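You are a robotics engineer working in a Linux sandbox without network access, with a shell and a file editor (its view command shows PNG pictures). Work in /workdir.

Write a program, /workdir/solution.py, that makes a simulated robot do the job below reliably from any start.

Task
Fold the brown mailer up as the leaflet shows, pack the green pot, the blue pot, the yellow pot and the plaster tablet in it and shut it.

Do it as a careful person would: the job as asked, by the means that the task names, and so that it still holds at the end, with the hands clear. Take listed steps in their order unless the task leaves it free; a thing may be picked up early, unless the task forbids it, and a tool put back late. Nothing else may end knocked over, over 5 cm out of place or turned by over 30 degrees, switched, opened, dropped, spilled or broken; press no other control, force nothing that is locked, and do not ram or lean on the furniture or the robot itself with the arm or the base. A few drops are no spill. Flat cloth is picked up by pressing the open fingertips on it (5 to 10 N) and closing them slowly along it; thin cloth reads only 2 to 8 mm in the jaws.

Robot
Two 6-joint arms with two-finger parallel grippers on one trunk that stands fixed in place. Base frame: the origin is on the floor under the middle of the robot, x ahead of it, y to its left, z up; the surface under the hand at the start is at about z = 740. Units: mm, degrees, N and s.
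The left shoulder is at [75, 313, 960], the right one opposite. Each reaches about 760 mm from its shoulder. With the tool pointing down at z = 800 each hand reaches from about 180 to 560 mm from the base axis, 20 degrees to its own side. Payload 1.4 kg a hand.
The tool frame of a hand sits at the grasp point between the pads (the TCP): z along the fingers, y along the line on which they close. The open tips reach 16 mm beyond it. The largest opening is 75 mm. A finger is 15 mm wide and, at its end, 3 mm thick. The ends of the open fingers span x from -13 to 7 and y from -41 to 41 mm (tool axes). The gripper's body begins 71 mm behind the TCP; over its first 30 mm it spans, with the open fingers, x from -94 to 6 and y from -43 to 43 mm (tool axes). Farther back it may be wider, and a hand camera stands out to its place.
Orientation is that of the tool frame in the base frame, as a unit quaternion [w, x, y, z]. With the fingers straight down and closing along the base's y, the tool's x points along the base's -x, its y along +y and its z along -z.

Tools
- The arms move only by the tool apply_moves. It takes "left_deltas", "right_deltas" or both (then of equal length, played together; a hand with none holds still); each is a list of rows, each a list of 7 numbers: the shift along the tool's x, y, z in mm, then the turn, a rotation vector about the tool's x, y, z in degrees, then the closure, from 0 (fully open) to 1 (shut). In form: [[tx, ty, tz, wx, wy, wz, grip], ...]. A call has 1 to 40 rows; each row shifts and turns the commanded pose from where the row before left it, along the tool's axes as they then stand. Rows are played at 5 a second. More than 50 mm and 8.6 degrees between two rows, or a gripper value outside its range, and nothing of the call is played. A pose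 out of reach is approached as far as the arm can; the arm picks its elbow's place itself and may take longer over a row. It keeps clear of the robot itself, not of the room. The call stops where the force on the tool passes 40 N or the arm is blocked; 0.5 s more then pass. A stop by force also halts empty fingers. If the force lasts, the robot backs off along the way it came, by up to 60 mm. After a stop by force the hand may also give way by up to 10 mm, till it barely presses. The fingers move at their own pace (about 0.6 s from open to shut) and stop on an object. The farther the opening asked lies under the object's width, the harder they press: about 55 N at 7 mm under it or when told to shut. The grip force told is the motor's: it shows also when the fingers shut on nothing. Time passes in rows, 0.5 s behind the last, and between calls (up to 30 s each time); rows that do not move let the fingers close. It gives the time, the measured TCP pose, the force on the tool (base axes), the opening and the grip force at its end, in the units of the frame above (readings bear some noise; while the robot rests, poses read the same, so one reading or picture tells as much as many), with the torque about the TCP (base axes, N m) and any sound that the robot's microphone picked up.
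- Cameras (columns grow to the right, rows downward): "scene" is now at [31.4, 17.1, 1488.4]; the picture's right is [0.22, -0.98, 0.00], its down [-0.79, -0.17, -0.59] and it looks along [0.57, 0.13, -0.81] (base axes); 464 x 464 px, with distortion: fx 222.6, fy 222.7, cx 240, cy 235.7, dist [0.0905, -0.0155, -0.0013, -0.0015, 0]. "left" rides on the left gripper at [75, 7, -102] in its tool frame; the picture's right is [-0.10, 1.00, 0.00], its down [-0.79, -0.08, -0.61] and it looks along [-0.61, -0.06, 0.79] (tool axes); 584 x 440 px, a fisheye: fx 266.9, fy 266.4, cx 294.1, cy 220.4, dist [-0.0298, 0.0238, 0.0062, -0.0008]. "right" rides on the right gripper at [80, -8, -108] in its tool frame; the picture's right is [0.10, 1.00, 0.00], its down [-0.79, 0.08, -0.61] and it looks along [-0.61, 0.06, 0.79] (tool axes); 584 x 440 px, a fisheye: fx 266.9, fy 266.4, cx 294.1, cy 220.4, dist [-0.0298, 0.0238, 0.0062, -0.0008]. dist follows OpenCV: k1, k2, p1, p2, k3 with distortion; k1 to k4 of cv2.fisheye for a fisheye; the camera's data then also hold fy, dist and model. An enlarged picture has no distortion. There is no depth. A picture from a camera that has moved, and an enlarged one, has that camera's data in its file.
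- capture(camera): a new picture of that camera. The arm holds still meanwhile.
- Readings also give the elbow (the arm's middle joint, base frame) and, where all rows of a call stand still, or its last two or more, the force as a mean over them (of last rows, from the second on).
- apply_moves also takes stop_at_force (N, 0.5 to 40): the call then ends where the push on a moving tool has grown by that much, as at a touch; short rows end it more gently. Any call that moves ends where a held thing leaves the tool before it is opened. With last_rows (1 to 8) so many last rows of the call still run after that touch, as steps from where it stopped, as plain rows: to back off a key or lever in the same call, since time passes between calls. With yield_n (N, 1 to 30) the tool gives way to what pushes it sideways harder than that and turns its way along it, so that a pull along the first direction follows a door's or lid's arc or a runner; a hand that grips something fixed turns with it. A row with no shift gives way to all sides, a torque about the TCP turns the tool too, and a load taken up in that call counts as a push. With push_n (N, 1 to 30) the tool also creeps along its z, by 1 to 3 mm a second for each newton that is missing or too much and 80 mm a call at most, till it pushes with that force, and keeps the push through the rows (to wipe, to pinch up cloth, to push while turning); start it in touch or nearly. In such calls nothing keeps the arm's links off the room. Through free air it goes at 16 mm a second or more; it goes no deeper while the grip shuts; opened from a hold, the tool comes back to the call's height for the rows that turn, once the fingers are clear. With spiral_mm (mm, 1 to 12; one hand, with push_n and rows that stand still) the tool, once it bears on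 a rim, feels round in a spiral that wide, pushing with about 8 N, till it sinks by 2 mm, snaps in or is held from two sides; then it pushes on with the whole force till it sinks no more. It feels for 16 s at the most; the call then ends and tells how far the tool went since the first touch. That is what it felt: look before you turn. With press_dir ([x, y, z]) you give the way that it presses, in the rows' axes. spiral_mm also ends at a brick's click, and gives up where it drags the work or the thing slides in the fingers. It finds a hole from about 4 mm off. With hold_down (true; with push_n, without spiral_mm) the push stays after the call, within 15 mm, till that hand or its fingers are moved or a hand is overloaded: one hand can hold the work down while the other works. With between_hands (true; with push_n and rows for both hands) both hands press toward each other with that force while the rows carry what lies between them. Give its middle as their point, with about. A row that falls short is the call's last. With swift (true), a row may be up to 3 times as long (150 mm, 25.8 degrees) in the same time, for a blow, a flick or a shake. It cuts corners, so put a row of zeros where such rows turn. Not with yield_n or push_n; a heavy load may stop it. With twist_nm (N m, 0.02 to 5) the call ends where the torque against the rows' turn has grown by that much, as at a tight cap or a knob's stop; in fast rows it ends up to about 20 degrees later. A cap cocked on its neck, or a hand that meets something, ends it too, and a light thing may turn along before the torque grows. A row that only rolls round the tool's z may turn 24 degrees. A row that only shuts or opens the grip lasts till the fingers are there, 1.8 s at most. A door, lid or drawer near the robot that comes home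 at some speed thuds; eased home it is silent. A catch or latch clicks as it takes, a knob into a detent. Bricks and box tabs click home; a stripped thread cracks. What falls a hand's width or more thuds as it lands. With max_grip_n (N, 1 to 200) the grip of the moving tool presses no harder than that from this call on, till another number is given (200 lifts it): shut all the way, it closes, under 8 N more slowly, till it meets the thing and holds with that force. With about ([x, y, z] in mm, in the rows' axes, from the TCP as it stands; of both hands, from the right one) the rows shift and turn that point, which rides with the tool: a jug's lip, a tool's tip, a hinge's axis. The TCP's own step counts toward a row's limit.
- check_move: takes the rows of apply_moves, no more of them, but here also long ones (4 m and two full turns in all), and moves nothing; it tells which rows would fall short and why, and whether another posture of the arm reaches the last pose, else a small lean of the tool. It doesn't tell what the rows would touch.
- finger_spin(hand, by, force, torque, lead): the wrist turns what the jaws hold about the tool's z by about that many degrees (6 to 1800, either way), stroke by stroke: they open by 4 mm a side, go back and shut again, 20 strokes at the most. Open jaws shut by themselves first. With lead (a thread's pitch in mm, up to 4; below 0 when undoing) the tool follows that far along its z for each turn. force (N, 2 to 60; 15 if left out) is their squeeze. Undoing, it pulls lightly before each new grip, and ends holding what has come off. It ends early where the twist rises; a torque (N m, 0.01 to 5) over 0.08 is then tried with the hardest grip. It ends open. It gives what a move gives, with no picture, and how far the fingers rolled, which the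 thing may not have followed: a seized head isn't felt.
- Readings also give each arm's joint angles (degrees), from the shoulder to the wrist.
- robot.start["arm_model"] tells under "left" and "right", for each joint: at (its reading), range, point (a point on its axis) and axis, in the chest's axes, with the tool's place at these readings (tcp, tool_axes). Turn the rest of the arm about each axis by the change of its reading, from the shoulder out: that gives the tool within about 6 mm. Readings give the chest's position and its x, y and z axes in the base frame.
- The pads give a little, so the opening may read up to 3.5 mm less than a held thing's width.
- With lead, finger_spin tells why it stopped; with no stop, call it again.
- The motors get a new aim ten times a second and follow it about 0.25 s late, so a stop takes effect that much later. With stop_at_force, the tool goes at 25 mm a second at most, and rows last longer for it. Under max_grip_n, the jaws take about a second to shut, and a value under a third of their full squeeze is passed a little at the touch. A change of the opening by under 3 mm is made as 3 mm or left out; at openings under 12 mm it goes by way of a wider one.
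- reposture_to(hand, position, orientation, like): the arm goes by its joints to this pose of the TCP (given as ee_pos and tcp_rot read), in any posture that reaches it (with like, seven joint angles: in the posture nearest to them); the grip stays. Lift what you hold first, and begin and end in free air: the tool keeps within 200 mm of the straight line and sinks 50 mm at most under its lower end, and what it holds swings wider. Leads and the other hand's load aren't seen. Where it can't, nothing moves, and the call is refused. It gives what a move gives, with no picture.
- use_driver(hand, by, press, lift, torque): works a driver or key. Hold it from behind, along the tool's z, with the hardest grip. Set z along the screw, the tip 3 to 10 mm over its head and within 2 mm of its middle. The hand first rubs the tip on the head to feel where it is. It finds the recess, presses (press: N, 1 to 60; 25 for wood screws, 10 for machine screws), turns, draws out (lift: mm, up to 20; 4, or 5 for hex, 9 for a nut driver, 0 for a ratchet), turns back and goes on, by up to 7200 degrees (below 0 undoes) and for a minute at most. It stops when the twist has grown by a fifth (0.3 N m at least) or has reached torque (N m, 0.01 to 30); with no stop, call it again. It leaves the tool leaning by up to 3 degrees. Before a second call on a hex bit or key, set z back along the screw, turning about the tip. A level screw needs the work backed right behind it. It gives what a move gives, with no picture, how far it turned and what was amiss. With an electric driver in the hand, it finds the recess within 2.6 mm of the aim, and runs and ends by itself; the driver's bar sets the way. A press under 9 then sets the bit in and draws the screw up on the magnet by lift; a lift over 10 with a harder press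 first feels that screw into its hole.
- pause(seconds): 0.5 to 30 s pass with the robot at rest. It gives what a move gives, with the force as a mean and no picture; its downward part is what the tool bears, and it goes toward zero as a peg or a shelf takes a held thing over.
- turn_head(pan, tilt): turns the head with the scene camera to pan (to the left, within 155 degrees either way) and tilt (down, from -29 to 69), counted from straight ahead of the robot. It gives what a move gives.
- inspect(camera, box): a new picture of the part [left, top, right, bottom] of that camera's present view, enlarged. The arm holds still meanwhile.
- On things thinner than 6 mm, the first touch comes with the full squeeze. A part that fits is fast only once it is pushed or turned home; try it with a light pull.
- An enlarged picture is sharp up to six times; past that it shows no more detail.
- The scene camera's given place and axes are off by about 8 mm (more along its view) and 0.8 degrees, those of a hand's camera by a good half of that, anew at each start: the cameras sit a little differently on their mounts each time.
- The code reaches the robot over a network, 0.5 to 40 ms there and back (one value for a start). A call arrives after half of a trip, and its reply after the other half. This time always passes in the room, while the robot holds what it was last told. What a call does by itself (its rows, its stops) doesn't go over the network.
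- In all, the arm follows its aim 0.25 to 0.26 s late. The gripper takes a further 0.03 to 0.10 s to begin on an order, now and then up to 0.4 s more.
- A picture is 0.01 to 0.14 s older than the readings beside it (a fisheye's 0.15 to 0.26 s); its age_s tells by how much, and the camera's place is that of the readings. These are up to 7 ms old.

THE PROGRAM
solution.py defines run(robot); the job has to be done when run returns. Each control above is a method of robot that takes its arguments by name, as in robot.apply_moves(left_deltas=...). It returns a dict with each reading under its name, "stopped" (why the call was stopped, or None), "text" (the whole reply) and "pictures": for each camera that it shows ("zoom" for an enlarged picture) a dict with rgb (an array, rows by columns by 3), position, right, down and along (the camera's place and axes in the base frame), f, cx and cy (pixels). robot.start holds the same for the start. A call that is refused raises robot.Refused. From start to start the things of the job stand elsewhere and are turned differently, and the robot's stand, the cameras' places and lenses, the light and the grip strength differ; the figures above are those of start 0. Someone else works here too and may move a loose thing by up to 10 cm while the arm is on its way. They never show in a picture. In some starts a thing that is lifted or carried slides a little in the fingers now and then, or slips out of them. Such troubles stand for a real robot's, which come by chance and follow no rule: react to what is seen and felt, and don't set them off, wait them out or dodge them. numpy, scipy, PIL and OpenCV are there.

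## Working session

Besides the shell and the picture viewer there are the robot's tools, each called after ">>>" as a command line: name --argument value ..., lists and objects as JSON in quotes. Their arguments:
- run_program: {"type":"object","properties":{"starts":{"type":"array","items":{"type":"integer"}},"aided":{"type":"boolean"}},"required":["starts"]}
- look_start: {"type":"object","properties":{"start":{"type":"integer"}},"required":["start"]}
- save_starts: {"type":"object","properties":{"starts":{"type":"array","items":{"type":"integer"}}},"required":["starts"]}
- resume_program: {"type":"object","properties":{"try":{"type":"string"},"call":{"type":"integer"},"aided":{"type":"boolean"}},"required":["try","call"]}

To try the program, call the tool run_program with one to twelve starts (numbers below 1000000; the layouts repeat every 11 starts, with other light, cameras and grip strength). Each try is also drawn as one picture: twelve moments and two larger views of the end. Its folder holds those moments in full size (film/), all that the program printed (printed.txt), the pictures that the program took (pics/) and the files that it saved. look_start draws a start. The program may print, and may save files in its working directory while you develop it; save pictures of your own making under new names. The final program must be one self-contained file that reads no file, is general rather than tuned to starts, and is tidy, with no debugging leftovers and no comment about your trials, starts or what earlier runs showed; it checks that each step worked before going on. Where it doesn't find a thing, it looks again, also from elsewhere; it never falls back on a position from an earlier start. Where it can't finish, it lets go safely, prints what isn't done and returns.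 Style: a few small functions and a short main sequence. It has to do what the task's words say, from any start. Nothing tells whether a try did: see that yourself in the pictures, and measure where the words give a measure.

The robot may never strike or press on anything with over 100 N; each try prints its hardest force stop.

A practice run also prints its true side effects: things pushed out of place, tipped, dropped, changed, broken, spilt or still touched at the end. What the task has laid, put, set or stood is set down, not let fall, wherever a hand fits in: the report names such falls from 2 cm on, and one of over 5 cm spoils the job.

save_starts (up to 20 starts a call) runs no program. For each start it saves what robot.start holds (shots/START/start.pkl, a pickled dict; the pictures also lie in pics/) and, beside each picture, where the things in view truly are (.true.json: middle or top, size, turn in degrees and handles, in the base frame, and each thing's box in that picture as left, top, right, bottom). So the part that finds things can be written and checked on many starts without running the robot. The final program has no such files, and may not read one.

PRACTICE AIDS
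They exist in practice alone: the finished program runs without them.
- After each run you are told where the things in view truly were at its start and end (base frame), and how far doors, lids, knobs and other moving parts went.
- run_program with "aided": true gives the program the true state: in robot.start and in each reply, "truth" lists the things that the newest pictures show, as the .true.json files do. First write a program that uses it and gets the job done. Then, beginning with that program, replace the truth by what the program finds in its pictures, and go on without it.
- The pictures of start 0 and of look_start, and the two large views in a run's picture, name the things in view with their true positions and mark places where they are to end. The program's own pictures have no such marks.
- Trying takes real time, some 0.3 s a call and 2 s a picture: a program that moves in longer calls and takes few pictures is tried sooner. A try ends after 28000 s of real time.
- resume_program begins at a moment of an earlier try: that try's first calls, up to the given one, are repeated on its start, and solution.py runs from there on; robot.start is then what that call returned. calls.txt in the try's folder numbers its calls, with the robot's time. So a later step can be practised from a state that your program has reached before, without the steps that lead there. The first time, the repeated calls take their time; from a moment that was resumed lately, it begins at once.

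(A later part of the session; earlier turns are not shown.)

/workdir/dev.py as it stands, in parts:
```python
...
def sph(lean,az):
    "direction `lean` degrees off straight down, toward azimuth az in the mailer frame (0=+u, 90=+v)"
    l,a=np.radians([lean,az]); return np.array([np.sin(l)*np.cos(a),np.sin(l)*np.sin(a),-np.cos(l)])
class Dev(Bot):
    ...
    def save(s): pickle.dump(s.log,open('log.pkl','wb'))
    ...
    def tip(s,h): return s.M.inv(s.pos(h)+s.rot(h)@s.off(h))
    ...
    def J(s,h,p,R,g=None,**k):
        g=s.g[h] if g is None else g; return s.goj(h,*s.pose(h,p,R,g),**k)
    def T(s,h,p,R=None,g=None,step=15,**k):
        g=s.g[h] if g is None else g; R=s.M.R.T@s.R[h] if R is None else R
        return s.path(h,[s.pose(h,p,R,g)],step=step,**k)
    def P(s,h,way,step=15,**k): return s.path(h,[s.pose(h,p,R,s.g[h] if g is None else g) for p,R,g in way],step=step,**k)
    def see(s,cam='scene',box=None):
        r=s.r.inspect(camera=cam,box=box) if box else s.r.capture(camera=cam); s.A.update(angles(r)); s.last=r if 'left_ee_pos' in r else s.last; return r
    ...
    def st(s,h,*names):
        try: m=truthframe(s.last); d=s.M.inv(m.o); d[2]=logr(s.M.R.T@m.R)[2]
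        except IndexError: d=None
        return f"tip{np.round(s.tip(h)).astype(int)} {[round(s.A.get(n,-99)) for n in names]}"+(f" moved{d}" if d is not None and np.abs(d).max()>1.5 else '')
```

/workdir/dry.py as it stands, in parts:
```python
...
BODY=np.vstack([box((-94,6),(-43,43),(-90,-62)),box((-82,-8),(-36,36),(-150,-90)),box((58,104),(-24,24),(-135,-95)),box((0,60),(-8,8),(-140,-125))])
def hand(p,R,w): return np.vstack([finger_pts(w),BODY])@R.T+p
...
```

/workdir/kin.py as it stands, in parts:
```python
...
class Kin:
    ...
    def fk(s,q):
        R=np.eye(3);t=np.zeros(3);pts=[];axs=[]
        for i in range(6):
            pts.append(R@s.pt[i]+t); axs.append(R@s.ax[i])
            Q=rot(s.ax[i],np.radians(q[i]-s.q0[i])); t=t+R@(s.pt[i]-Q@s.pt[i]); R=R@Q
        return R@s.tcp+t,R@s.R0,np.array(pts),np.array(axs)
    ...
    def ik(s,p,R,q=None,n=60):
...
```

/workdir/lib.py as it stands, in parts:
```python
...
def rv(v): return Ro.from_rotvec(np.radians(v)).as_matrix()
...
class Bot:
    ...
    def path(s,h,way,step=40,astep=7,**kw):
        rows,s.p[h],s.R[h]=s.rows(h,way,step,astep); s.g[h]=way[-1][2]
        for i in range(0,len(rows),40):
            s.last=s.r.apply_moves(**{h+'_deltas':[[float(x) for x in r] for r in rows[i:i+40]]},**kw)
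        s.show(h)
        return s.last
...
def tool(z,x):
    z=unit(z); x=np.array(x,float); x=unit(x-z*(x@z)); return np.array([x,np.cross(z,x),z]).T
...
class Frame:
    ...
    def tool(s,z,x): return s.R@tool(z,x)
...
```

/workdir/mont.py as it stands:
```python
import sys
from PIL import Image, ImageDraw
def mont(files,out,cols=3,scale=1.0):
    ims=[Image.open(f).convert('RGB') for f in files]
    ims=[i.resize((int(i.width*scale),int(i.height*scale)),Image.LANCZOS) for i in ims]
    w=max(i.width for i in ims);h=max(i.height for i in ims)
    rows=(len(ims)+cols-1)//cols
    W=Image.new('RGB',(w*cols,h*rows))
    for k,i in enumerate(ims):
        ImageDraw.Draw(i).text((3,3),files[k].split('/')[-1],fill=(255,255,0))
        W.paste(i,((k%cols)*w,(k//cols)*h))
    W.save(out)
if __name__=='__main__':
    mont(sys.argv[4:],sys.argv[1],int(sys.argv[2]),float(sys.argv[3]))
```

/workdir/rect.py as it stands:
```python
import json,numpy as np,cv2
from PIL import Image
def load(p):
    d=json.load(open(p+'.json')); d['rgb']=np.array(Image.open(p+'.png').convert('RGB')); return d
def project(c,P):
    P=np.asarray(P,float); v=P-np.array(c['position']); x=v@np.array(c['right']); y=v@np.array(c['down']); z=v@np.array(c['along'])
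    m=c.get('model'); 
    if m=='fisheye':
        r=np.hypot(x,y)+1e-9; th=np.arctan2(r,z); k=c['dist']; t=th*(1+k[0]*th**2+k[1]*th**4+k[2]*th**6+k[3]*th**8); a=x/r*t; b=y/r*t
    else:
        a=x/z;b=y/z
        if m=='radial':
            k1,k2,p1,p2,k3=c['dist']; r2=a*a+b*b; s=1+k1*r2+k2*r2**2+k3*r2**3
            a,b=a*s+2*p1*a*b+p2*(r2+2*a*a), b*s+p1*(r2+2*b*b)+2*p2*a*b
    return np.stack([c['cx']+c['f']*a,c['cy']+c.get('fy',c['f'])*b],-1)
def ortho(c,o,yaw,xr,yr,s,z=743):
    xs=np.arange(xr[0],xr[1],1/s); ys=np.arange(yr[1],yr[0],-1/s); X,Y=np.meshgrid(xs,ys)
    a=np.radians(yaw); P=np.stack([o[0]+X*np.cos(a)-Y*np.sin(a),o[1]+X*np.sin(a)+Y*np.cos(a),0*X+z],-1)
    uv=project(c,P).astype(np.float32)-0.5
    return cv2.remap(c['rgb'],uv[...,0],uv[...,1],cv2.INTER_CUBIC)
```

```bash
cd /workdir && ls && cat lib.py && cat dev.py
```

```text
__pycache__
all_scene.png
dev.py
dry.py
kin.py
lib.py
log.pkl
m.png
mont.py
pics
rect.py
runs
shots
solution.py
start0
import numpy as np, time, pickle, os
from scipy.spatial.transform import Rotation as Ro
np.set_printoptions(precision=1,suppress=True,linewidth=200)
def quat(q): return Ro.from_quat([q[1],q[2],q[3],q[0]]).as_matrix()
def rv(v): return Ro.from_rotvec(np.radians(v)).as_matrix()
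def logr(R): return np.degrees(Ro.from_matrix(R).as_rotvec())
DOWN=np.diag([-1.,1,-1])
class Bot:
    def __init__(s,robot):
        s.r=robot; s.last=robot.start
        s.p={h:np.array(s.last[h+'_ee_pos'],float) for h in ('left','right')}
        s.R={h:quat(s.last[h+'_tcp_rot']) for h in s.p}
        s.g={h:0. for h in s.p}
        from kin import Kin
        st=pickle.load(open('/workdir/shots/0/start.pkl','rb')); s.k={h:Kin(st,h) for h in s.p}
    def q(s,h): return np.array(s.last[h+'_joint angles'])[[0,1,3,4,5,6]]
    def goj(s,h,p,R,g=None,**kw):
        g=s.g[h] if g is None else g; k=s.k[h]
        q0=k.ik(s.p[h],s.R[h],s.q(h))[0]; q1,e,m=k.ik(np.array(p,float),R,q0)
        assert e<1 and m>0,(q1,e,m)
        n=int(np.abs(q1-q0).max()/5)+1
        way=[(*k.fk(q0+(q1-q0)*i/n)[:2],g) for i in range(1,n)]+[(np.array(p,float),R,g)]
        return s.path(h,way,astep=8.5,**kw)
    def path(s,h,way,step=40,astep=7,**kw):
        rows,s.p[h],s.R[h]=s.rows(h,way,step,astep); s.g[h]=way[-1][2]
        for i in range(0,len(rows),40):
            s.last=s.r.apply_moves(**{h+'_deltas':[[float(x) for x in r] for r in rows[i:i+40]]},**kw)
        s.show(h)
        return s.last
    def pos(s,h): return np.array(s.last[h+'_ee_pos'])
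    def rot(s,h): return quat(s.last[h+'_tcp_rot'])
    def rows(s,h,way,step=40,astep=7):
        p,R=s.p[h],s.R[h]; out=[]
        for q,Q,g in way:
            n=int(max(1,np.ceil(np.linalg.norm(q-p)/step),np.ceil(np.linalg.norm(logr(R.T@Q))/astep)))
            w=logr(R.T@Q)/n; d=(q-p)/n
            for i in range(n):
                out.append([*(R.T@d),*w,g]); R=R@rv(w)
            p=q
        return out,p,R
    def go(s,h,p=None,R=None,g=None,step=40,**kw):
        p=s.p[h] if p is None else np.array(p,float); R=s.R[h] if R is None else R; g=s.g[h] if g is None else g
        rows,s.p[h],s.R[h]=s.rows(h,[(p,R,g)],step); s.g[h]=g
        for i in range(0,len(rows),40):
            s.last=s.r.apply_moves(**{h+'_deltas':[[float(x) for x in r] for r in rows[i:i+40]]},**kw)
        s.show(h)
        return s.last
    def show(s,h):
        l=s.last
        print(h,'t',l['clock'],'cmd',s.p[h],'err',s.pos(h)-s.p[h],logr(s.rot(h)@s.R[h].T),'F',np.array(l[h+'_ft_force']),'w',l[h+'_grip_width'],'q',l[h+'_joint angles'],l['stopped'] or '')
def unit(v): v=np.array(v,float); return v/np.linalg.norm(v)
def tool(z,x):
    z=unit(z); x=np.array(x,float); x=unit(x-z*(x@z)); return np.array([x,np.cross(z,x),z]).T
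from rect import project
def zoom(b,cam,P,half,robot=None):
    c=b.r.capture(camera=cam)['pictures'][cam]
    u=np.clip(project(c,P),half,np.array(c['rgb'].shape[1::-1])-half); r=b.r.inspect(camera=cam,box=[float(u[0]-half),float(u[1]-half*c['rgb'].shape[0]/c['rgb'].shape[1]),float(u[0]+half),float(u[1]+half*c['rgb'].shape[0]/c['rgb'].shape[1])]); return r
def angles(r):
    return {t['name'][13:].replace('left ','L').replace('right ','R').replace(' wall',''):t['now'] for t in r.get('truth',[]) if 'now' in t and t['name'].startswith('brown')}
class Frame:
    def __init__(s,x,y,yaw): s.o=np.array([x,y,740.]); s.R=rv([0,0,yaw])
    def __call__(s,*p): return s.o+s.R@np.array(p,float).ravel()
    def tool(s,z,x): return s.R@tool(z,x)
    def inv(s,p): return s.R.T@(p-s.o)
def truthframe(r):
    t=[t for t in r['truth'] if t['name']=='brown mailer'][0]; return Frame(*t['centre'][:2],t['yaw'])
from lib import *
import atexit
def sph(lean,az):
    "direction `lean` degrees off straight down, toward azimuth az in the mailer frame (0=+u, 90=+v)"
    l,a=np.radians([lean,az]); return np.array([np.sin(l)*np.cos(a),np.sin(l)*np.sin(a),-np.cos(l)])
class Dev(Bot):
    def __init__(s,robot):
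        super().__init__(robot); s.M=truthframe(robot.start) if any(t['name']=='brown mailer' for t in robot.start['truth']) else None
        s.log=[]; s.side={'left':0,'right':0}; s.A={}
        for h in s.p: s.g[h]=float(np.clip(1-s.last[h+'_grip_width']/75,0,1))
    def show(s,h):
        l=s.last; s.log.append((h,s.p[h].copy(),s.R[h].copy(),s.q(h),l[h+'_ft_force'],l[h+'_wrist_torque'])); s.A.update(angles(l))
        if l['stopped']: print('STOP',l['stopped'][:150])
    def save(s): pickle.dump(s.log,open('log.pkl','wb'))
    def off(s,h,g=None): 
        g=s.g[h] if g is None else g
        return np.array([1,s.side[h]*37.5*(1-g),16])
    def tip(s,h): return s.M.inv(s.pos(h)+s.rot(h)@s.off(h))
    def pose(s,h,p,R,g):
        R=s.M.R@R; return s.M(*p)-R@s.off(h,g),R,g
    def J(s,h,p,R,g=None,**k):
        g=s.g[h] if g is None else g; return s.goj(h,*s.pose(h,p,R,g),**k)
    def T(s,h,p,R=None,g=None,step=15,**k):
        g=s.g[h] if g is None else g; R=s.M.R.T@s.R[h] if R is None else R
        return s.path(h,[s.pose(h,p,R,g)],step=step,**k)
    def P(s,h,way,step=15,**k): return s.path(h,[s.pose(h,p,R,s.g[h] if g is None else g) for p,R,g in way],step=step,**k)
    def see(s,cam='scene',box=None):
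        r=s.r.inspect(camera=cam,box=box) if box else s.r.capture(camera=cam); s.A.update(angles(r)); s.last=r if 'left_ee_pos' in r else s.last; return r
    def sync(s,r=None):
        try: s.M=truthframe(r or s.last)
        except IndexError: print('no truth frame')
    def st(s,h,*names):
        try: m=truthframe(s.last); d=s.M.inv(m.o); d[2]=logr(s.M.R.T@m.R)[2]
        except IndexError: d=None
        return f"tip{np.round(s.tip(h)).astype(int)} {[round(s.A.get(n,-99)) for n in names]}"+(f" moved{d}" if d is not None and np.abs(d).max()>1.5 else '')
```

```bash
cd /workdir && cat solution.py && cat dry.py && cat kin.py && cat rect.py
```

```text
import sys,os; sys.path.insert(0,'/workdir')
from dev import *
def run(robot):
    b=Dev(robot); L,R='left','right'
    RL=tool(sph(15,0),[-1,0,0])
    b.J(L,(-10,30,70),RL,1); b.T(L,(-10,30,8)); b.T(L,(-8,30,-55))
    def RR(tilt,roll): return rv([tilt,0,0])@rv([0,roll,0])@tool([0,0,-1],[1,0,0])
    b.side[R]=-np.sign(RR(12,0)[2,1])
    b.J(R,(40,-110,50),RR(12,0),0); b.see(R)
    b.T(R,(40,-110,-8)); z0=b.tip(R)[2]; pen=32
    b.T(R,(40,-100+pen,z0-8)); print(b.st(R,'front'))
    for z,v,tl,ro in ((8,-68,12,0),(18,-68,12,12),(22,-68,14,25),(28,-68,28,25),(34,-66,45,25)):
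        b.T(R,(40,v,z0+z),RR(tl,ro)); print(b.st(R,'front'))
    b.see(R)
    for a in range(50,171,15):
        b.T(R,(40,-49-40*np.cos(np.radians(a)),2+40*np.sin(np.radians(a))),RR(np.interp(a,[90,150],[45,20]),25),.65); print(a,b.st(R,'front'))
    b.T(R,(40,-60,70)); b.T(R,(40,-110,90)); print(b.st(R,'front')); b.see(R)
    b.save()
"""Kinematic dry run of solution.py: joint margins, table clearance and hand-hand clearance."""
import sys,json,pickle,runpy,numpy as np
from scipy.spatial.distance import cdist
from scipy.spatial.transform import Rotation as Ro
from kin import Kin
def finger_pts(w):
    P=[]
    for z,x0,t in [(16,-4,2),(8,-9,4),(0,-15,6),(-10,-24,9),(-20,-36,13),(-30,-50,18),(-40,-70,23),(-48,-92,25),(-58,-94,25),(-70,-94,25)]:
        for x in np.linspace(x0,6,int((6-x0)/12)+2):
            for s in(-1,1):
                for y in(w/2,w/2+t): P.append([x,s*y,z])
    return np.array(P)
def box(x,y,z,st=14):
    g=[np.linspace(a,b,int((b-a)/st)+2) for a,b in(x,y,z)]; P=np.stack(np.meshgrid(*g),-1).reshape(-1,3)
    return P[np.any([(P[:,i]==g[i][0])|(P[:,i]==g[i][-1]) for i in range(3)],0)]
BODY=np.vstack([box((-94,6),(-43,43),(-90,-62)),box((-82,-8),(-36,36),(-150,-90)),box((58,104),(-24,24),(-135,-95)),box((0,60),(-8,8),(-140,-125))])
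def hand(p,R,w): return np.vstack([finger_pts(w),BODY])@R.T+p
class Refused(Exception): pass
class Fake:
    Refused=Refused
    def __init__(s,n,start=None):
        st=pickle.load(open(f'/workdir/shots/{n}/start.pkl','rb')); s.k={h:Kin(st,h) for h in('left','right')}
        s.start=start or st; s.start.setdefault('truth',json.load(open(f'/workdir/shots/{n}/pics/000_scene.true.json'))['things']+[dict(name='brown mailer '+x,now=0) for x in ('front wall','back wall','lid')])
        s.q={h:np.array(s.start[h+'_joint angles'])[[0,1,3,4,5,6]] for h in s.k}
        s.p={h:s.k[h].fk(s.q[h])[0] for h in s.k}; s.R={h:s.k[h].fk(s.q[h])[1] for h in s.k}; s.w={h:75. for h in s.k}; s.n=0; s.t=0
    def reply(s,**k):
        r=dict(s.start); r['clock']=round(s.t,1)
        for h in s.k:
            q=Ro.from_matrix(s.R[h]).as_quat(); r[h+'_ee_pos']=s.p[h].tolist(); r[h+'_tcp_rot']=[q[3],*q[:3]]; r[h+'_joint angles']=np.insert(s.q[h],2,0).round(1).tolist(); r[h+'_grip_width']=s.w[h]
        r['pictures']=dict(r['pictures'],zoom=r['pictures']['scene']); return r
    def cloud(s,h):
        pts=s.k[h].fk(s.q[h])[2]
        A=np.vstack([np.linspace(pts[i],pts[i+1],8) for i in(1,2,3,4)]); H=hand(s.p[h],s.R[h],s.w[h])
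        return np.vstack([H,A]),np.r_[np.zeros(len(H)),np.full(len(A),42.)]
    def apply_moves(s,left_deltas=None,right_deltas=None,**k):
        s.n+=1; D={h:d for h,d in(('left',left_deltas),('right',right_deltas)) if d}; n=len(list(D.values())[0]); assert n<=40; s.t+=.2*n+.5
        bad={}
        for i in range(n):
            for h,d in D.items():
                r=np.array(d[i]); assert np.linalg.norm(r[:3])<=50 and np.linalg.norm(r[3:6])<=8.6,r
                s.p[h]=s.p[h]+s.R[h]@r[:3]; s.R[h]=s.R[h]@Ro.from_rotvec(np.radians(r[3:6])).as_matrix(); s.w[h]=75*(1-r[6])
                s.q[h],e,m=s.k[h].ik(s.p[h],s.R[h],s.q[h])
                if e>1 or m<3: bad[h+' joints']=(s.q[h].round().tolist(),round(e))
                P=s.cloud(h)[0]; tipz=(s.p[h][2]+(s.R[h]@np.array([[0,0],[s.w[h]/2,-s.w[h]/2],[16,16]]))[2]).min()
                body=P[:-32][((P[:-32]-s.p[h])@s.R[h][:,2])<-25][:,2].min()+max(0,740-tipz)
                if body<748: bad[h+' body z']=round(body-740)
            (A,a),(B,b)=s.cloud('left'),s.cloud('right'); d=(cdist(A,B)-a[:,None]-b).min()
            if d<20: bad['gap']=min(bad.get('gap',99),round(d))
        if bad: print('!! call',s.n,bad)
        return s.reply()
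    def __getattr__(s,name):
        def f(**k): s.n+=1; return s.reply()
        return f
if __name__=='__main__':
    import io,contextlib
    f=Fake(int(sys.argv[1])); out=io.StringIO()
    try:
        with contextlib.redirect_stdout(out): runpy.run_path(sys.argv[2] if len(sys.argv)>2 else 'solution.py')['run'](f)
    finally:
        print('\n'.join(l for l in out.getvalue().split('\n') if l.startswith('!!'))); print('calls',f.n,'time',round(f.t))
import numpy as np,pickle
from scipy.spatial.transform import Rotation as Ro
J=[0,1,3,4,5,6]
def rot(a,t):
    K=np.array([[0,-a[2],a[1]],[a[2],0,-a[0]],[-a[1],a[0],0]]); return np.eye(3)+np.sin(t)*K+(1-np.cos(t))*K@K
class Kin:
    def __init__(s,start,h):
        m=start['arm_model'][h]; c=np.array(start['chest position'])
        s.q0=np.array(m['at'])[J]; s.pt=np.array(m['point'])[J]+c; s.ax=np.array(m['axis'])[J]; s.ax/=np.linalg.norm(s.ax,axis=1)[:,None]
        s.lim=np.array(m['range'])[J]; s.tcp=np.array(m['tcp'])+c; s.R0=Ro.from_matrix(np.array(m['tool_axes']).T).as_matrix()
    def fk(s,q):
        R=np.eye(3);t=np.zeros(3);pts=[];axs=[]
        for i in range(6):
            pts.append(R@s.pt[i]+t); axs.append(R@s.ax[i])
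            Q=rot(s.ax[i],np.radians(q[i]-s.q0[i])); t=t+R@(s.pt[i]-Q@s.pt[i]); R=R@Q
        return R@s.tcp+t,R@s.R0,np.array(pts),np.array(axs)
    def jac(s,q):
        p,R,pts,axs=s.fk(q); return np.vstack([np.cross(axs,p-pts).T,axs.T])
    def ik(s,p,R,q=None,n=60):
        q=np.array([20,35,80,50,90,0.]) if q is None else np.array(q,float)
        for i in range(n):
            a,A,pts,axs=s.fk(q); e=np.r_[p-a,200*Ro.from_matrix(R@A.T).as_rotvec()]
            if np.linalg.norm(e)<0.05: break
            Jm=np.vstack([np.cross(axs,a-pts).T,200*axs.T])
            d=np.degrees(np.linalg.solve(Jm.T@Jm+25*np.eye(6),Jm.T@e)); q=q+d*min(1,20/np.abs(d).max())
            q[:5]=np.clip(q[:5],s.lim[:5,0],s.lim[:5,1])
        q[5]=(q[5]+180)%360-180
        return q,np.linalg.norm(e),np.minimum(q-s.lim[:,0],s.lim[:,1]-q).min()
import json,numpy as np,cv2
from PIL import Image
def load(p):
    d=json.load(open(p+'.json')); d['rgb']=np.array(Image.open(p+'.png').convert('RGB')); return d
def project(c,P):
    P=np.asarray(P,float); v=P-np.array(c['position']); x=v@np.array(c['right']); y=v@np.array(c['down']); z=v@np.array(c['along'])
    m=c.get('model'); 
    if m=='fisheye':
        r=np.hypot(x,y)+1e-9; th=np.arctan2(r,z); k=c['dist']; t=th*(1+k[0]*th**2+k[1]*th**4+k[2]*th**6+k[3]*th**8); a=x/r*t; b=y/r*t
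    else:
        a=x/z;b=y/z
        if m=='radial':
            k1,k2,p1,p2,k3=c['dist']; r2=a*a+b*b; s=1+k1*r2+k2*r2**2+k3*r2**3
            a,b=a*s+2*p1*a*b+p2*(r2+2*a*a), b*s+p1*(r2+2*b*b)+2*p2*a*b
    return np.stack([c['cx']+c['f']*a,c['cy']+c.get('fy',c['f'])*b],-1)
def ortho(c,o,yaw,xr,yr,s,z=743):
    xs=np.arange(xr[0],xr[1],1/s); ys=np.arange(yr[1],yr[0],-1/s); X,Y=np.meshgrid(xs,ys)
    a=np.radians(yaw); P=np.stack([o[0]+X*np.cos(a)-Y*np.sin(a),o[1]+X*np.sin(a)+Y*np.cos(a),0*X+z],-1)
    uv=project(c,P).astype(np.float32)-0.5
    return cv2.remap(c['rgb'],uv[...,0],uv[...,1],cv2.INTER_CUBIC)
```

View /workdir/start0/pics/000_scene.png

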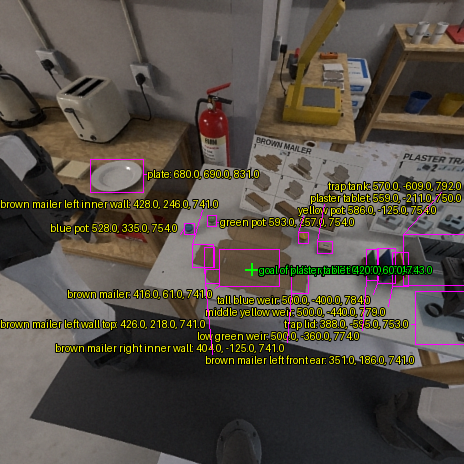

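```bash
cd /workdir && ls runs && for d in runs/*; do echo $d $(ls $d/pics 2>/dev/null | wc -l); done; ls runs/001*/pics runs/002*/pics runs/012*/ runs/012*/pics; python3 -c "
import json
d=json.load(open('shots/0/pics/000_scene.true.json'))
for t in d['things']: print(t)
"
```

```text
002_start0
003_start0
004_start0
005_start0
006_start0
007_start0
008_start0
009_start0
010_start0
011_start0
012_start0
013_start0
runs/002_start0 24
runs/003_start0 18
runs/004_start0 12
runs/005_start0 8
runs/006_start0 22
runs/007_start0 6
runs/008_start0 18
runs/009_start0 6
runs/010_start0 20
runs/011_start0 26
runs/012_start0 12
runs/013_start0 4
runs/002_start0/pics:
000_left.json
000_left.png
000_right.json
000_right.png
000_scene.json
000_scene.png
001_zoom.json
001_zoom.png
002_zoom.json
002_zoom.png
003_zoom.json
003_zoom.png
004_zoom.json
004_zoom.png
005_zoom.json
005_zoom.png
006_zoom.json
006_zoom.png
007_zoom.json
007_zoom.png
008_zoom.json
008_zoom.png
009_zoom.json
009_zoom.png

runs/012_start0/:
calls.txt
film
film.png
pics
printed.txt
solution.py

runs/012_start0/pics:
000_left.json
000_left.png
000_right.json
000_right.png
000_scene.json
000_scene.png
006_zoom.json
006_zoom.png
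023_zoom.json
023_zoom.png
038_right.json
038_right.png
{'name': 'brown mailer', 'centre': [416.0, 61.0, 741.0], 'size': [206.0, 98.0, 3.0], 'yaw': -94.0, 'tilt': 0, 'foot_top_z': [740.0, 743.0], 'box': [219, 249, 279, 286]}
{'name': 'green pot', 'centre': [593.0, 257.0, 754.0], 'size': [36.0, 36.0, 28.0], 'yaw': 108.0, 'tilt': 0, 'foot_top_z': [740.0, 768.0], 'box': [207, 215, 216, 226]}
{'name': 'brown mailer inside', 'top': [420.0, 60.0, 743.0], 'size': [162.0, 71.0], 'yaw': -94.0}
{'name': 'blue pot', 'centre': [528.0, 335.0, 754.0], 'size': [36.0, 36.0, 28.0], 'yaw': 101.0, 'tilt': 0, 'foot_top_z': [740.0, 768.0], 'box': [184, 223, 194, 234]}
{'name': 'yellow pot', 'centre': [586.0, -125.0, 754.0], 'size': [36.0, 36.0, 28.0], 'yaw': 15.0, 'tilt': 0, 'foot_top_z': [740.0, 768.0], 'box': [298, 232, 308, 243]}
{'name': 'plaster tablet', 'centre': [559.0, -211.0, 750.0], 'size': [48.0, 32.0, 20.0], 'yaw': -95.0, 'tilt': 0, 'foot_top_z': [740.0, 760.0], 'box': [317, 241, 332, 253]}
{'name': 'tall blue weir', 'centre': [500.0, -400.0, 784.0], 'size': [5.0, 94.0, 76.0], 'yaw': -90.0, 'tilt': 0, 'foot_top_z': [746.0, 822.0], 'box': [377, 248, 395, 283]}
{'name': 'middle yellow weir', 'centre': [500.0, -440.0, 779.0], 'size': [5.0, 94.0, 66.0], 'yaw': -90.0, 'tilt': 0, 'foot_top_z': [746.0, 812.0], 'box': [392, 252, 408, 286]}
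{'name': 'trap lid', 'centre': [388.0, -595.0, 753.0], 'size': [194.0, 152.0, 27.0], 'yaw': -90.0, 'tilt': 0, 'foot_top_z': [740.0, 767.0], 'box': [415, 291, 481, 344]}
{'name': 'low green weir', 'centre': [500.0, -360.0, 774.0], 'size': [5.0, 94.0, 56.0], 'yaw': -90.0, 'tilt': 0, 'foot_top_z': [746.0, 802.0], 'box': [366, 249, 378, 280]}
{'name': 'trap tank', 'centre': [570.0, -609.0, 792.0], 'size': [221.0, 152.0, 104.0], 'yaw': -90.0, 'tilt': 0, 'foot_top_z': [740.0, 844.0], 'box': [403, 234, 480, 285]}
{'name': 'brown mailer left inner wall', 'centre': [428.0, 246.0, 741.0], 'handles': [[429.0, 263.0, 741.0]], 'moves': 'turns', 'axis': [1.0, -0.07, 0.0], 'pivot': [426.0, 221.0, 741.0], 'now': 0.0, 'shut_open': [90.0, 0.0], 'box': [192, 244, 213, 267]}
{'name': 'brown mailer right inner wall', 'centre': [404.0, -125.0, 741.0], 'handles': [[403.0, -142.0, 741.0]], 'moves': 'turns', 'axis': [-1.0, 0.07, 0.0], 'pivot': [405.0, -100.0, 741.0], 'now': 0.0, 'shut_open': [90.0, 0.0], 'box': [291, 267, 308, 293]}
{'name': 'brown mailer left wall top', 'centre': [426.0, 218.0, 741.0], 'moves': 'turns', 'axis': [1.0, -0.07, 0.0], 'pivot': [426.0, 215.0, 741.0], 'now': 0.0, 'shut_open': [90.0, 0.0], 'box': [204, 247, 214, 267]}
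{'name': 'plate', 'centre': [680.0, 690.0, 831.0], 'size': [200.0, 200.0, 22.0], 'yaw': 90.0, 'tilt': 0, 'foot_top_z': [820.0, 842.0], 'box': [90, 159, 143, 192]}
{'name': 'brown mailer left front ear', 'centre': [351.0, 186.0, 741.0], 'handles': [[356.0, 202.0, 741.0]], 'moves': 'turns', 'axis': [1.0, -0.07, 0.0], 'pivot': [347.0, 165.0, 741.0], 'now': -0.0, 'shut_open': [90.0, 0.0], 'box': [205, 269, 219, 283]}ls: cannot access 'runs/001*/pics': No such file or directory
```

```bash
cd /workdir && python3 mont.py m.png 3 0.7 runs/002_start0/pics/00[1-9]_zoom.png && python3 -c "
from PIL import Image; print(Image.open('m.png').size)"; ls pics
```

```text
(972, 972)
```

View /workdir/m.png

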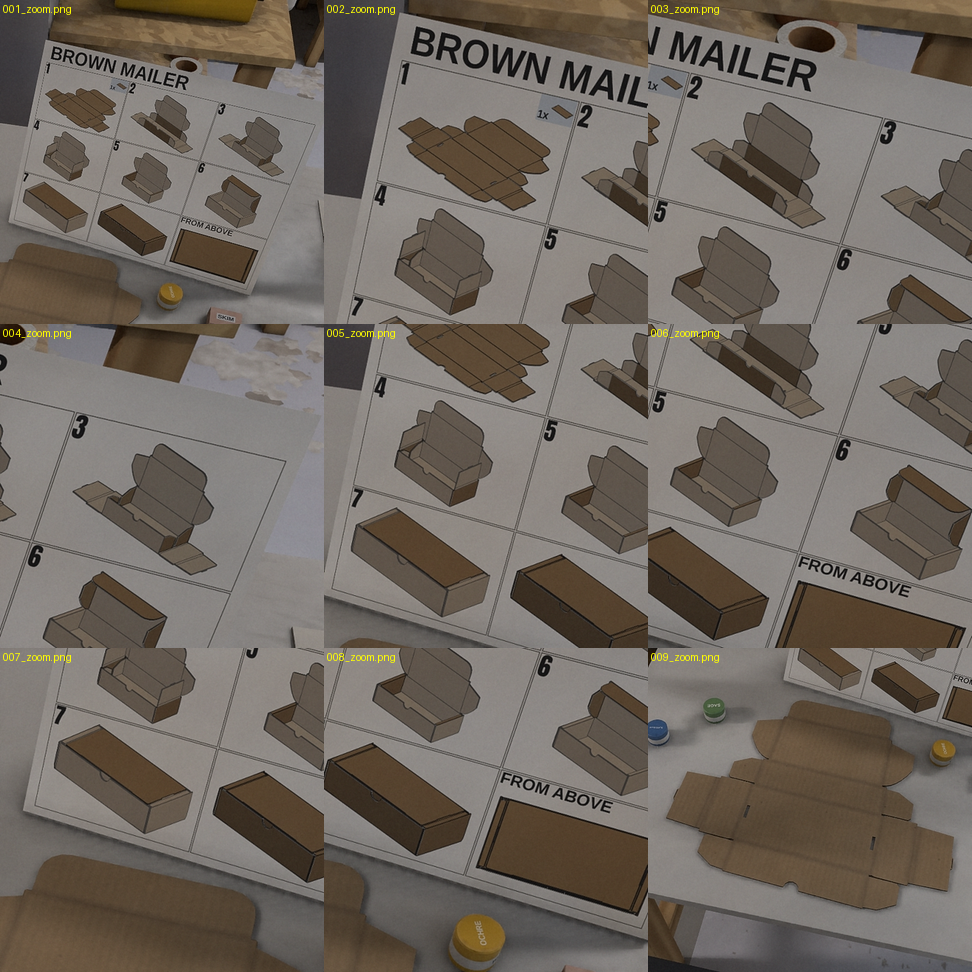

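```bash
cd /workdir && cat > solution.py <<'E'
import sys,os; sys.path.insert(0,'/workdir')
from dev import *
def run(robot):
    b=Dev(robot); L,R='left','right'
    RL=tool(sph(10,-60),[-1,0,0])
    b.J(L,(15,12,70),RL,1); b.T(L,(15,12,8)); b.T(L,(17,10,-55)); print('holder',b.tip(L))
    def RR(tilt,roll): return rv([tilt,0,0])@rv([0,roll,0])@tool([0,0,-1],[1,0,0])
    b.side[R]=-np.sign(RR(12,0)[2,1]); U=35
    b.J(R,(U,-112,50),RR(12,0),.45); b.see(R)
    b.T(R,(U,-112,-8)); z0=b.tip(R)[2]; print('z0',z0)
    b.T(R,(U,-100+32,z0-8)); print(b.st(R,'front'))
    for z,v,tl,ro in ((10,-68,12,0),(20,-68,12,12),(26,-67,14,25),(32,-66,28,25),(36,-62,45,25)):
        b.T(R,(U,v,z0+z),RR(tl,ro)); print(b.st(R,'front'))
    b.see(R)
    def arc(a,r=38,l=18):
        a=np.radians(a); return (U,-49-r*np.cos(a)+l*np.sin(a),2+r*np.sin(a)+l*np.cos(a))
    for a in range(50,171,20):
        b.T(R,arc(a),RR(45,10)); print(a,b.st(R,'front'))
    b.see(R)
    def back():
        b.P(R,[(arc(a),RR(45,10),None) for a in range(130,20,-20)]); print('rest',b.st(R,'front'))
    def forth():
        b.P(R,[(arc(a),RR(45,10),None) for a in range(50,171,20)]); print('max',b.st(R,'front'))
    back(); forth(); back(); forth(); robot.pause(seconds=20); back()
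    b.T(R,(U,-130,90)); print(b.st(R,'front')); b.see(R)
    b.save()
E
python3 dry.py 0
```

```text
!! call 4 {'gap': -68}
!! call 6 {'gap': -44}
!! call 7 {'gap': -45}
!! call 8 {'gap': -54}
!! call 9 {'gap': -44}
!! call 10 {'gap': -34}
!! call 11 {'gap': -12}
!! call 12 {'gap': 10}
!! call 14 {'gap': 13}
!! call 15 {'gap': 7}
!! call 16 {'gap': -1}
!! call 17 {'gap': -8}
!! call 18 {'gap': -11}
!! call 19 {'gap': -10}
!! call 20 {'gap': -3}
!! call 22 {'gap': -11}
!! call 23 {'gap': -11}
!! call 24 {'gap': -11}
!! call 25 {'gap': -11}
!! call 27 {'gap': -11}
calls 29 time 35
```

```bash
cd /workdir && cat > clear.py <<'E'
"""Static clearance tools in the mailer frame."""
import pickle,numpy as np
from scipy.spatial import cKDTree
from lib import *
from dev import sph
from dry import hand,finger_pts,BODY
from kin import Kin
ST=pickle.load(open('/workdir/shots/0/start.pkl','rb')); K={h:Kin(ST,h) for h in('left','right')}
def conf(h,M,tip,R,w=0,side=0):
    "returns dict with hand cloud, arm cloud (base frame), joints, error, margin"
    R=M.R@R; p=M(*tip)-R@np.array([1,side*w/2,16]); k=K[h]
    q0=np.array([np.degrees(np.arctan2(p[1]-k.pt[0][1],p[0]-k.pt[0][0])),35,80,50,90,0.])
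    q,e,m=k.ik(p,R,q0); pts=k.fk(q)[2]
    A=np.vstack([np.linspace(pts[i],pts[i+1],8) for i in(1,2,3,4)])
    return dict(H=hand(p,R,w),A=A,q=q,e=e,m=m if e<1 else -e)
def gap(a,b,r=40):
    t=cKDTree(a['H']); u=cKDTree(b['H'])
    return dict(hh=t.query(b['H'])[0].min(),ha=t.query(b['A'])[0].min()-r,ah=u.query(a['A'])[0].min()-r,aa=cKDTree(a['A']).query(b['A'])[0].min()-2*r)
def rnd(d): return {k:round(v) for k,v in d.items()}
E
cat > t1.py <<'E'
from clear import *
M=Frame(416,61,-94)
def RR(tilt,roll): return rv([tilt,0,0])@rv([0,roll,0])@tool([0,0,-1],[1,0,0])
s=-np.sign(RR(12,0)[2,1])
for U in (35,):
  P=[conf('right',M,p,RR(t,r),41,s) for p,t,r in (((U,-95,0),12,0),((U,-90,15),14,25),((U,-50,40),45,10),((U,-15,27),45,10))]
  print([(c['q'].round(),round(c['m'])) for c in P])
  out=[]
  for u in(-10,15):
    for lean,az in [(0,0)]+[(l,a) for l in(12,24) for a in(-90,-45,0)]:
      for spin in range(90,271,30):
        c=conf('left',M,(u,10,3),tool(sph(lean,az),[np.cos(np.radians(spin)),np.sin(np.radians(spin)),0]))
        if c['m']<3: continue
        g=[gap(c,p) for p in P]; g={k:min(x[k] for x in g) for k in g[0]}
        out.append((round(min(g.values())),u,lean,az,spin,rnd(g),round(c['m'])))
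  for o in sorted(out,key=lambda o:-o[0])[:14]: print(o)
E
python3 t1.py; ls runs/012_start0/film | head -3; python3 -c "
import pickle,numpy as np
st=pickle.load(open('shots/0/start.pkl','rb')); m=st['arm_model']['right']
for k,v in m.items(): print(k,v)"
```

```text
[(array([ 57.,  51.,  83.,  40., 100., -29.]), 48), (array([ 52.,  33., 115.,   4.,  87., -37.]), 60), (array([ 62.,  37., 112.,  -2., 124., -39.]), 54), (array([ 57.,  42., 108.,  -5., 122., -43.]), 56)]
(15, -10, 24, -45, 240, {'hh': 15, 'ha': 32, 'ah': 67, 'aa': 27}, 15)
(14, -10, 24, -45, 210, {'hh': 14, 'ha': 74, 'ah': 55, 'aa': 24}, 18)
(6, 15, 24, -45, 210, {'hh': 6, 'ha': 64, 'ah': 53, 'aa': 8}, 16)
(4, -10, 24, 0, 240, {'hh': 4, 'ha': 30, 'ah': 36, 'aa': 48}, 53)
(3, -10, 12, 0, 210, {'hh': 3, 'ha': 37, 'ah': 20, 'aa': 18}, 46)
(3, -10, 24, 0, 210, {'hh': 3, 'ha': 41, 'ah': 22, 'aa': 36}, 55)
(3, 15, 24, -45, 240, {'hh': 3, 'ha': 20, 'ah': 62, 'aa': 9}, 12)
(2, -10, 12, -45, 180, {'hh': 2, 'ha': 55, 'ah': 19, 'aa': 12}, 33)
(2, -10, 12, -45, 210, {'hh': 2, 'ha': 46, 'ah': 36, 'aa': 15}, 29)
(2, -10, 12, 0, 180, {'hh': 2, 'ha': 31, 'ah': 3, 'aa': 8}, 50)
(2, -10, 24, -45, 150, {'hh': 2, 'ha': 31, 'ah': 21, 'aa': 29}, 22)
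(2, -10, 24, -45, 180, {'hh': 2, 'ha': 71, 'ah': 38, 'aa': 27}, 23)
(2, -10, 24, -45, 270, {'hh': 2, 'ha': 9, 'ah': 75, 'aa': 36}, 15)
(2, -10, 24, 0, 180, {'hh': 2, 'ha': 30, 'ah': 3, 'aa': 23}, 54)
00_0s.png
01_6s.png
02_6s.png
at [-27.12, 6.06, 0.0, 99.67, 74.52, 90.61, -26.98]
range [[-148.0, 173.0], [-88.0, 118.0], [0.0, 0.0], [2.0, 175.0], [-88.0, 88.0], [2.0, 178.0], [-118.0, 118.0]]
point [[60.0, -300.0, -40.9], [77.8, -309.1, 0.0], [77.8, -309.1, 0.0], [102.6, -321.8, 262.5], [327.0, -436.7, 253.8], [361.9, -454.6, 179.6], [326.4, -436.8, 144.5]]
axis [[0.0, 0.0, 1.0], [0.4558, 0.8901, 0.0], [0.0, 0.0, 0.0], [0.4558, 0.8901, 0.0], [0.4558, 0.8901, 0.0], [-0.8901, 0.4558, 0.0045], [-0.0089, -0.0074, -0.9999]]
slides [False, False, False, False, False, False, False]
tcp [281.2, -437.7, 13.9]
tool_axes [[-1.0, 0.0024, 0.0089], [0.0023, 1.0, -0.0074], [-0.0089, -0.0074, -0.9999]]
```

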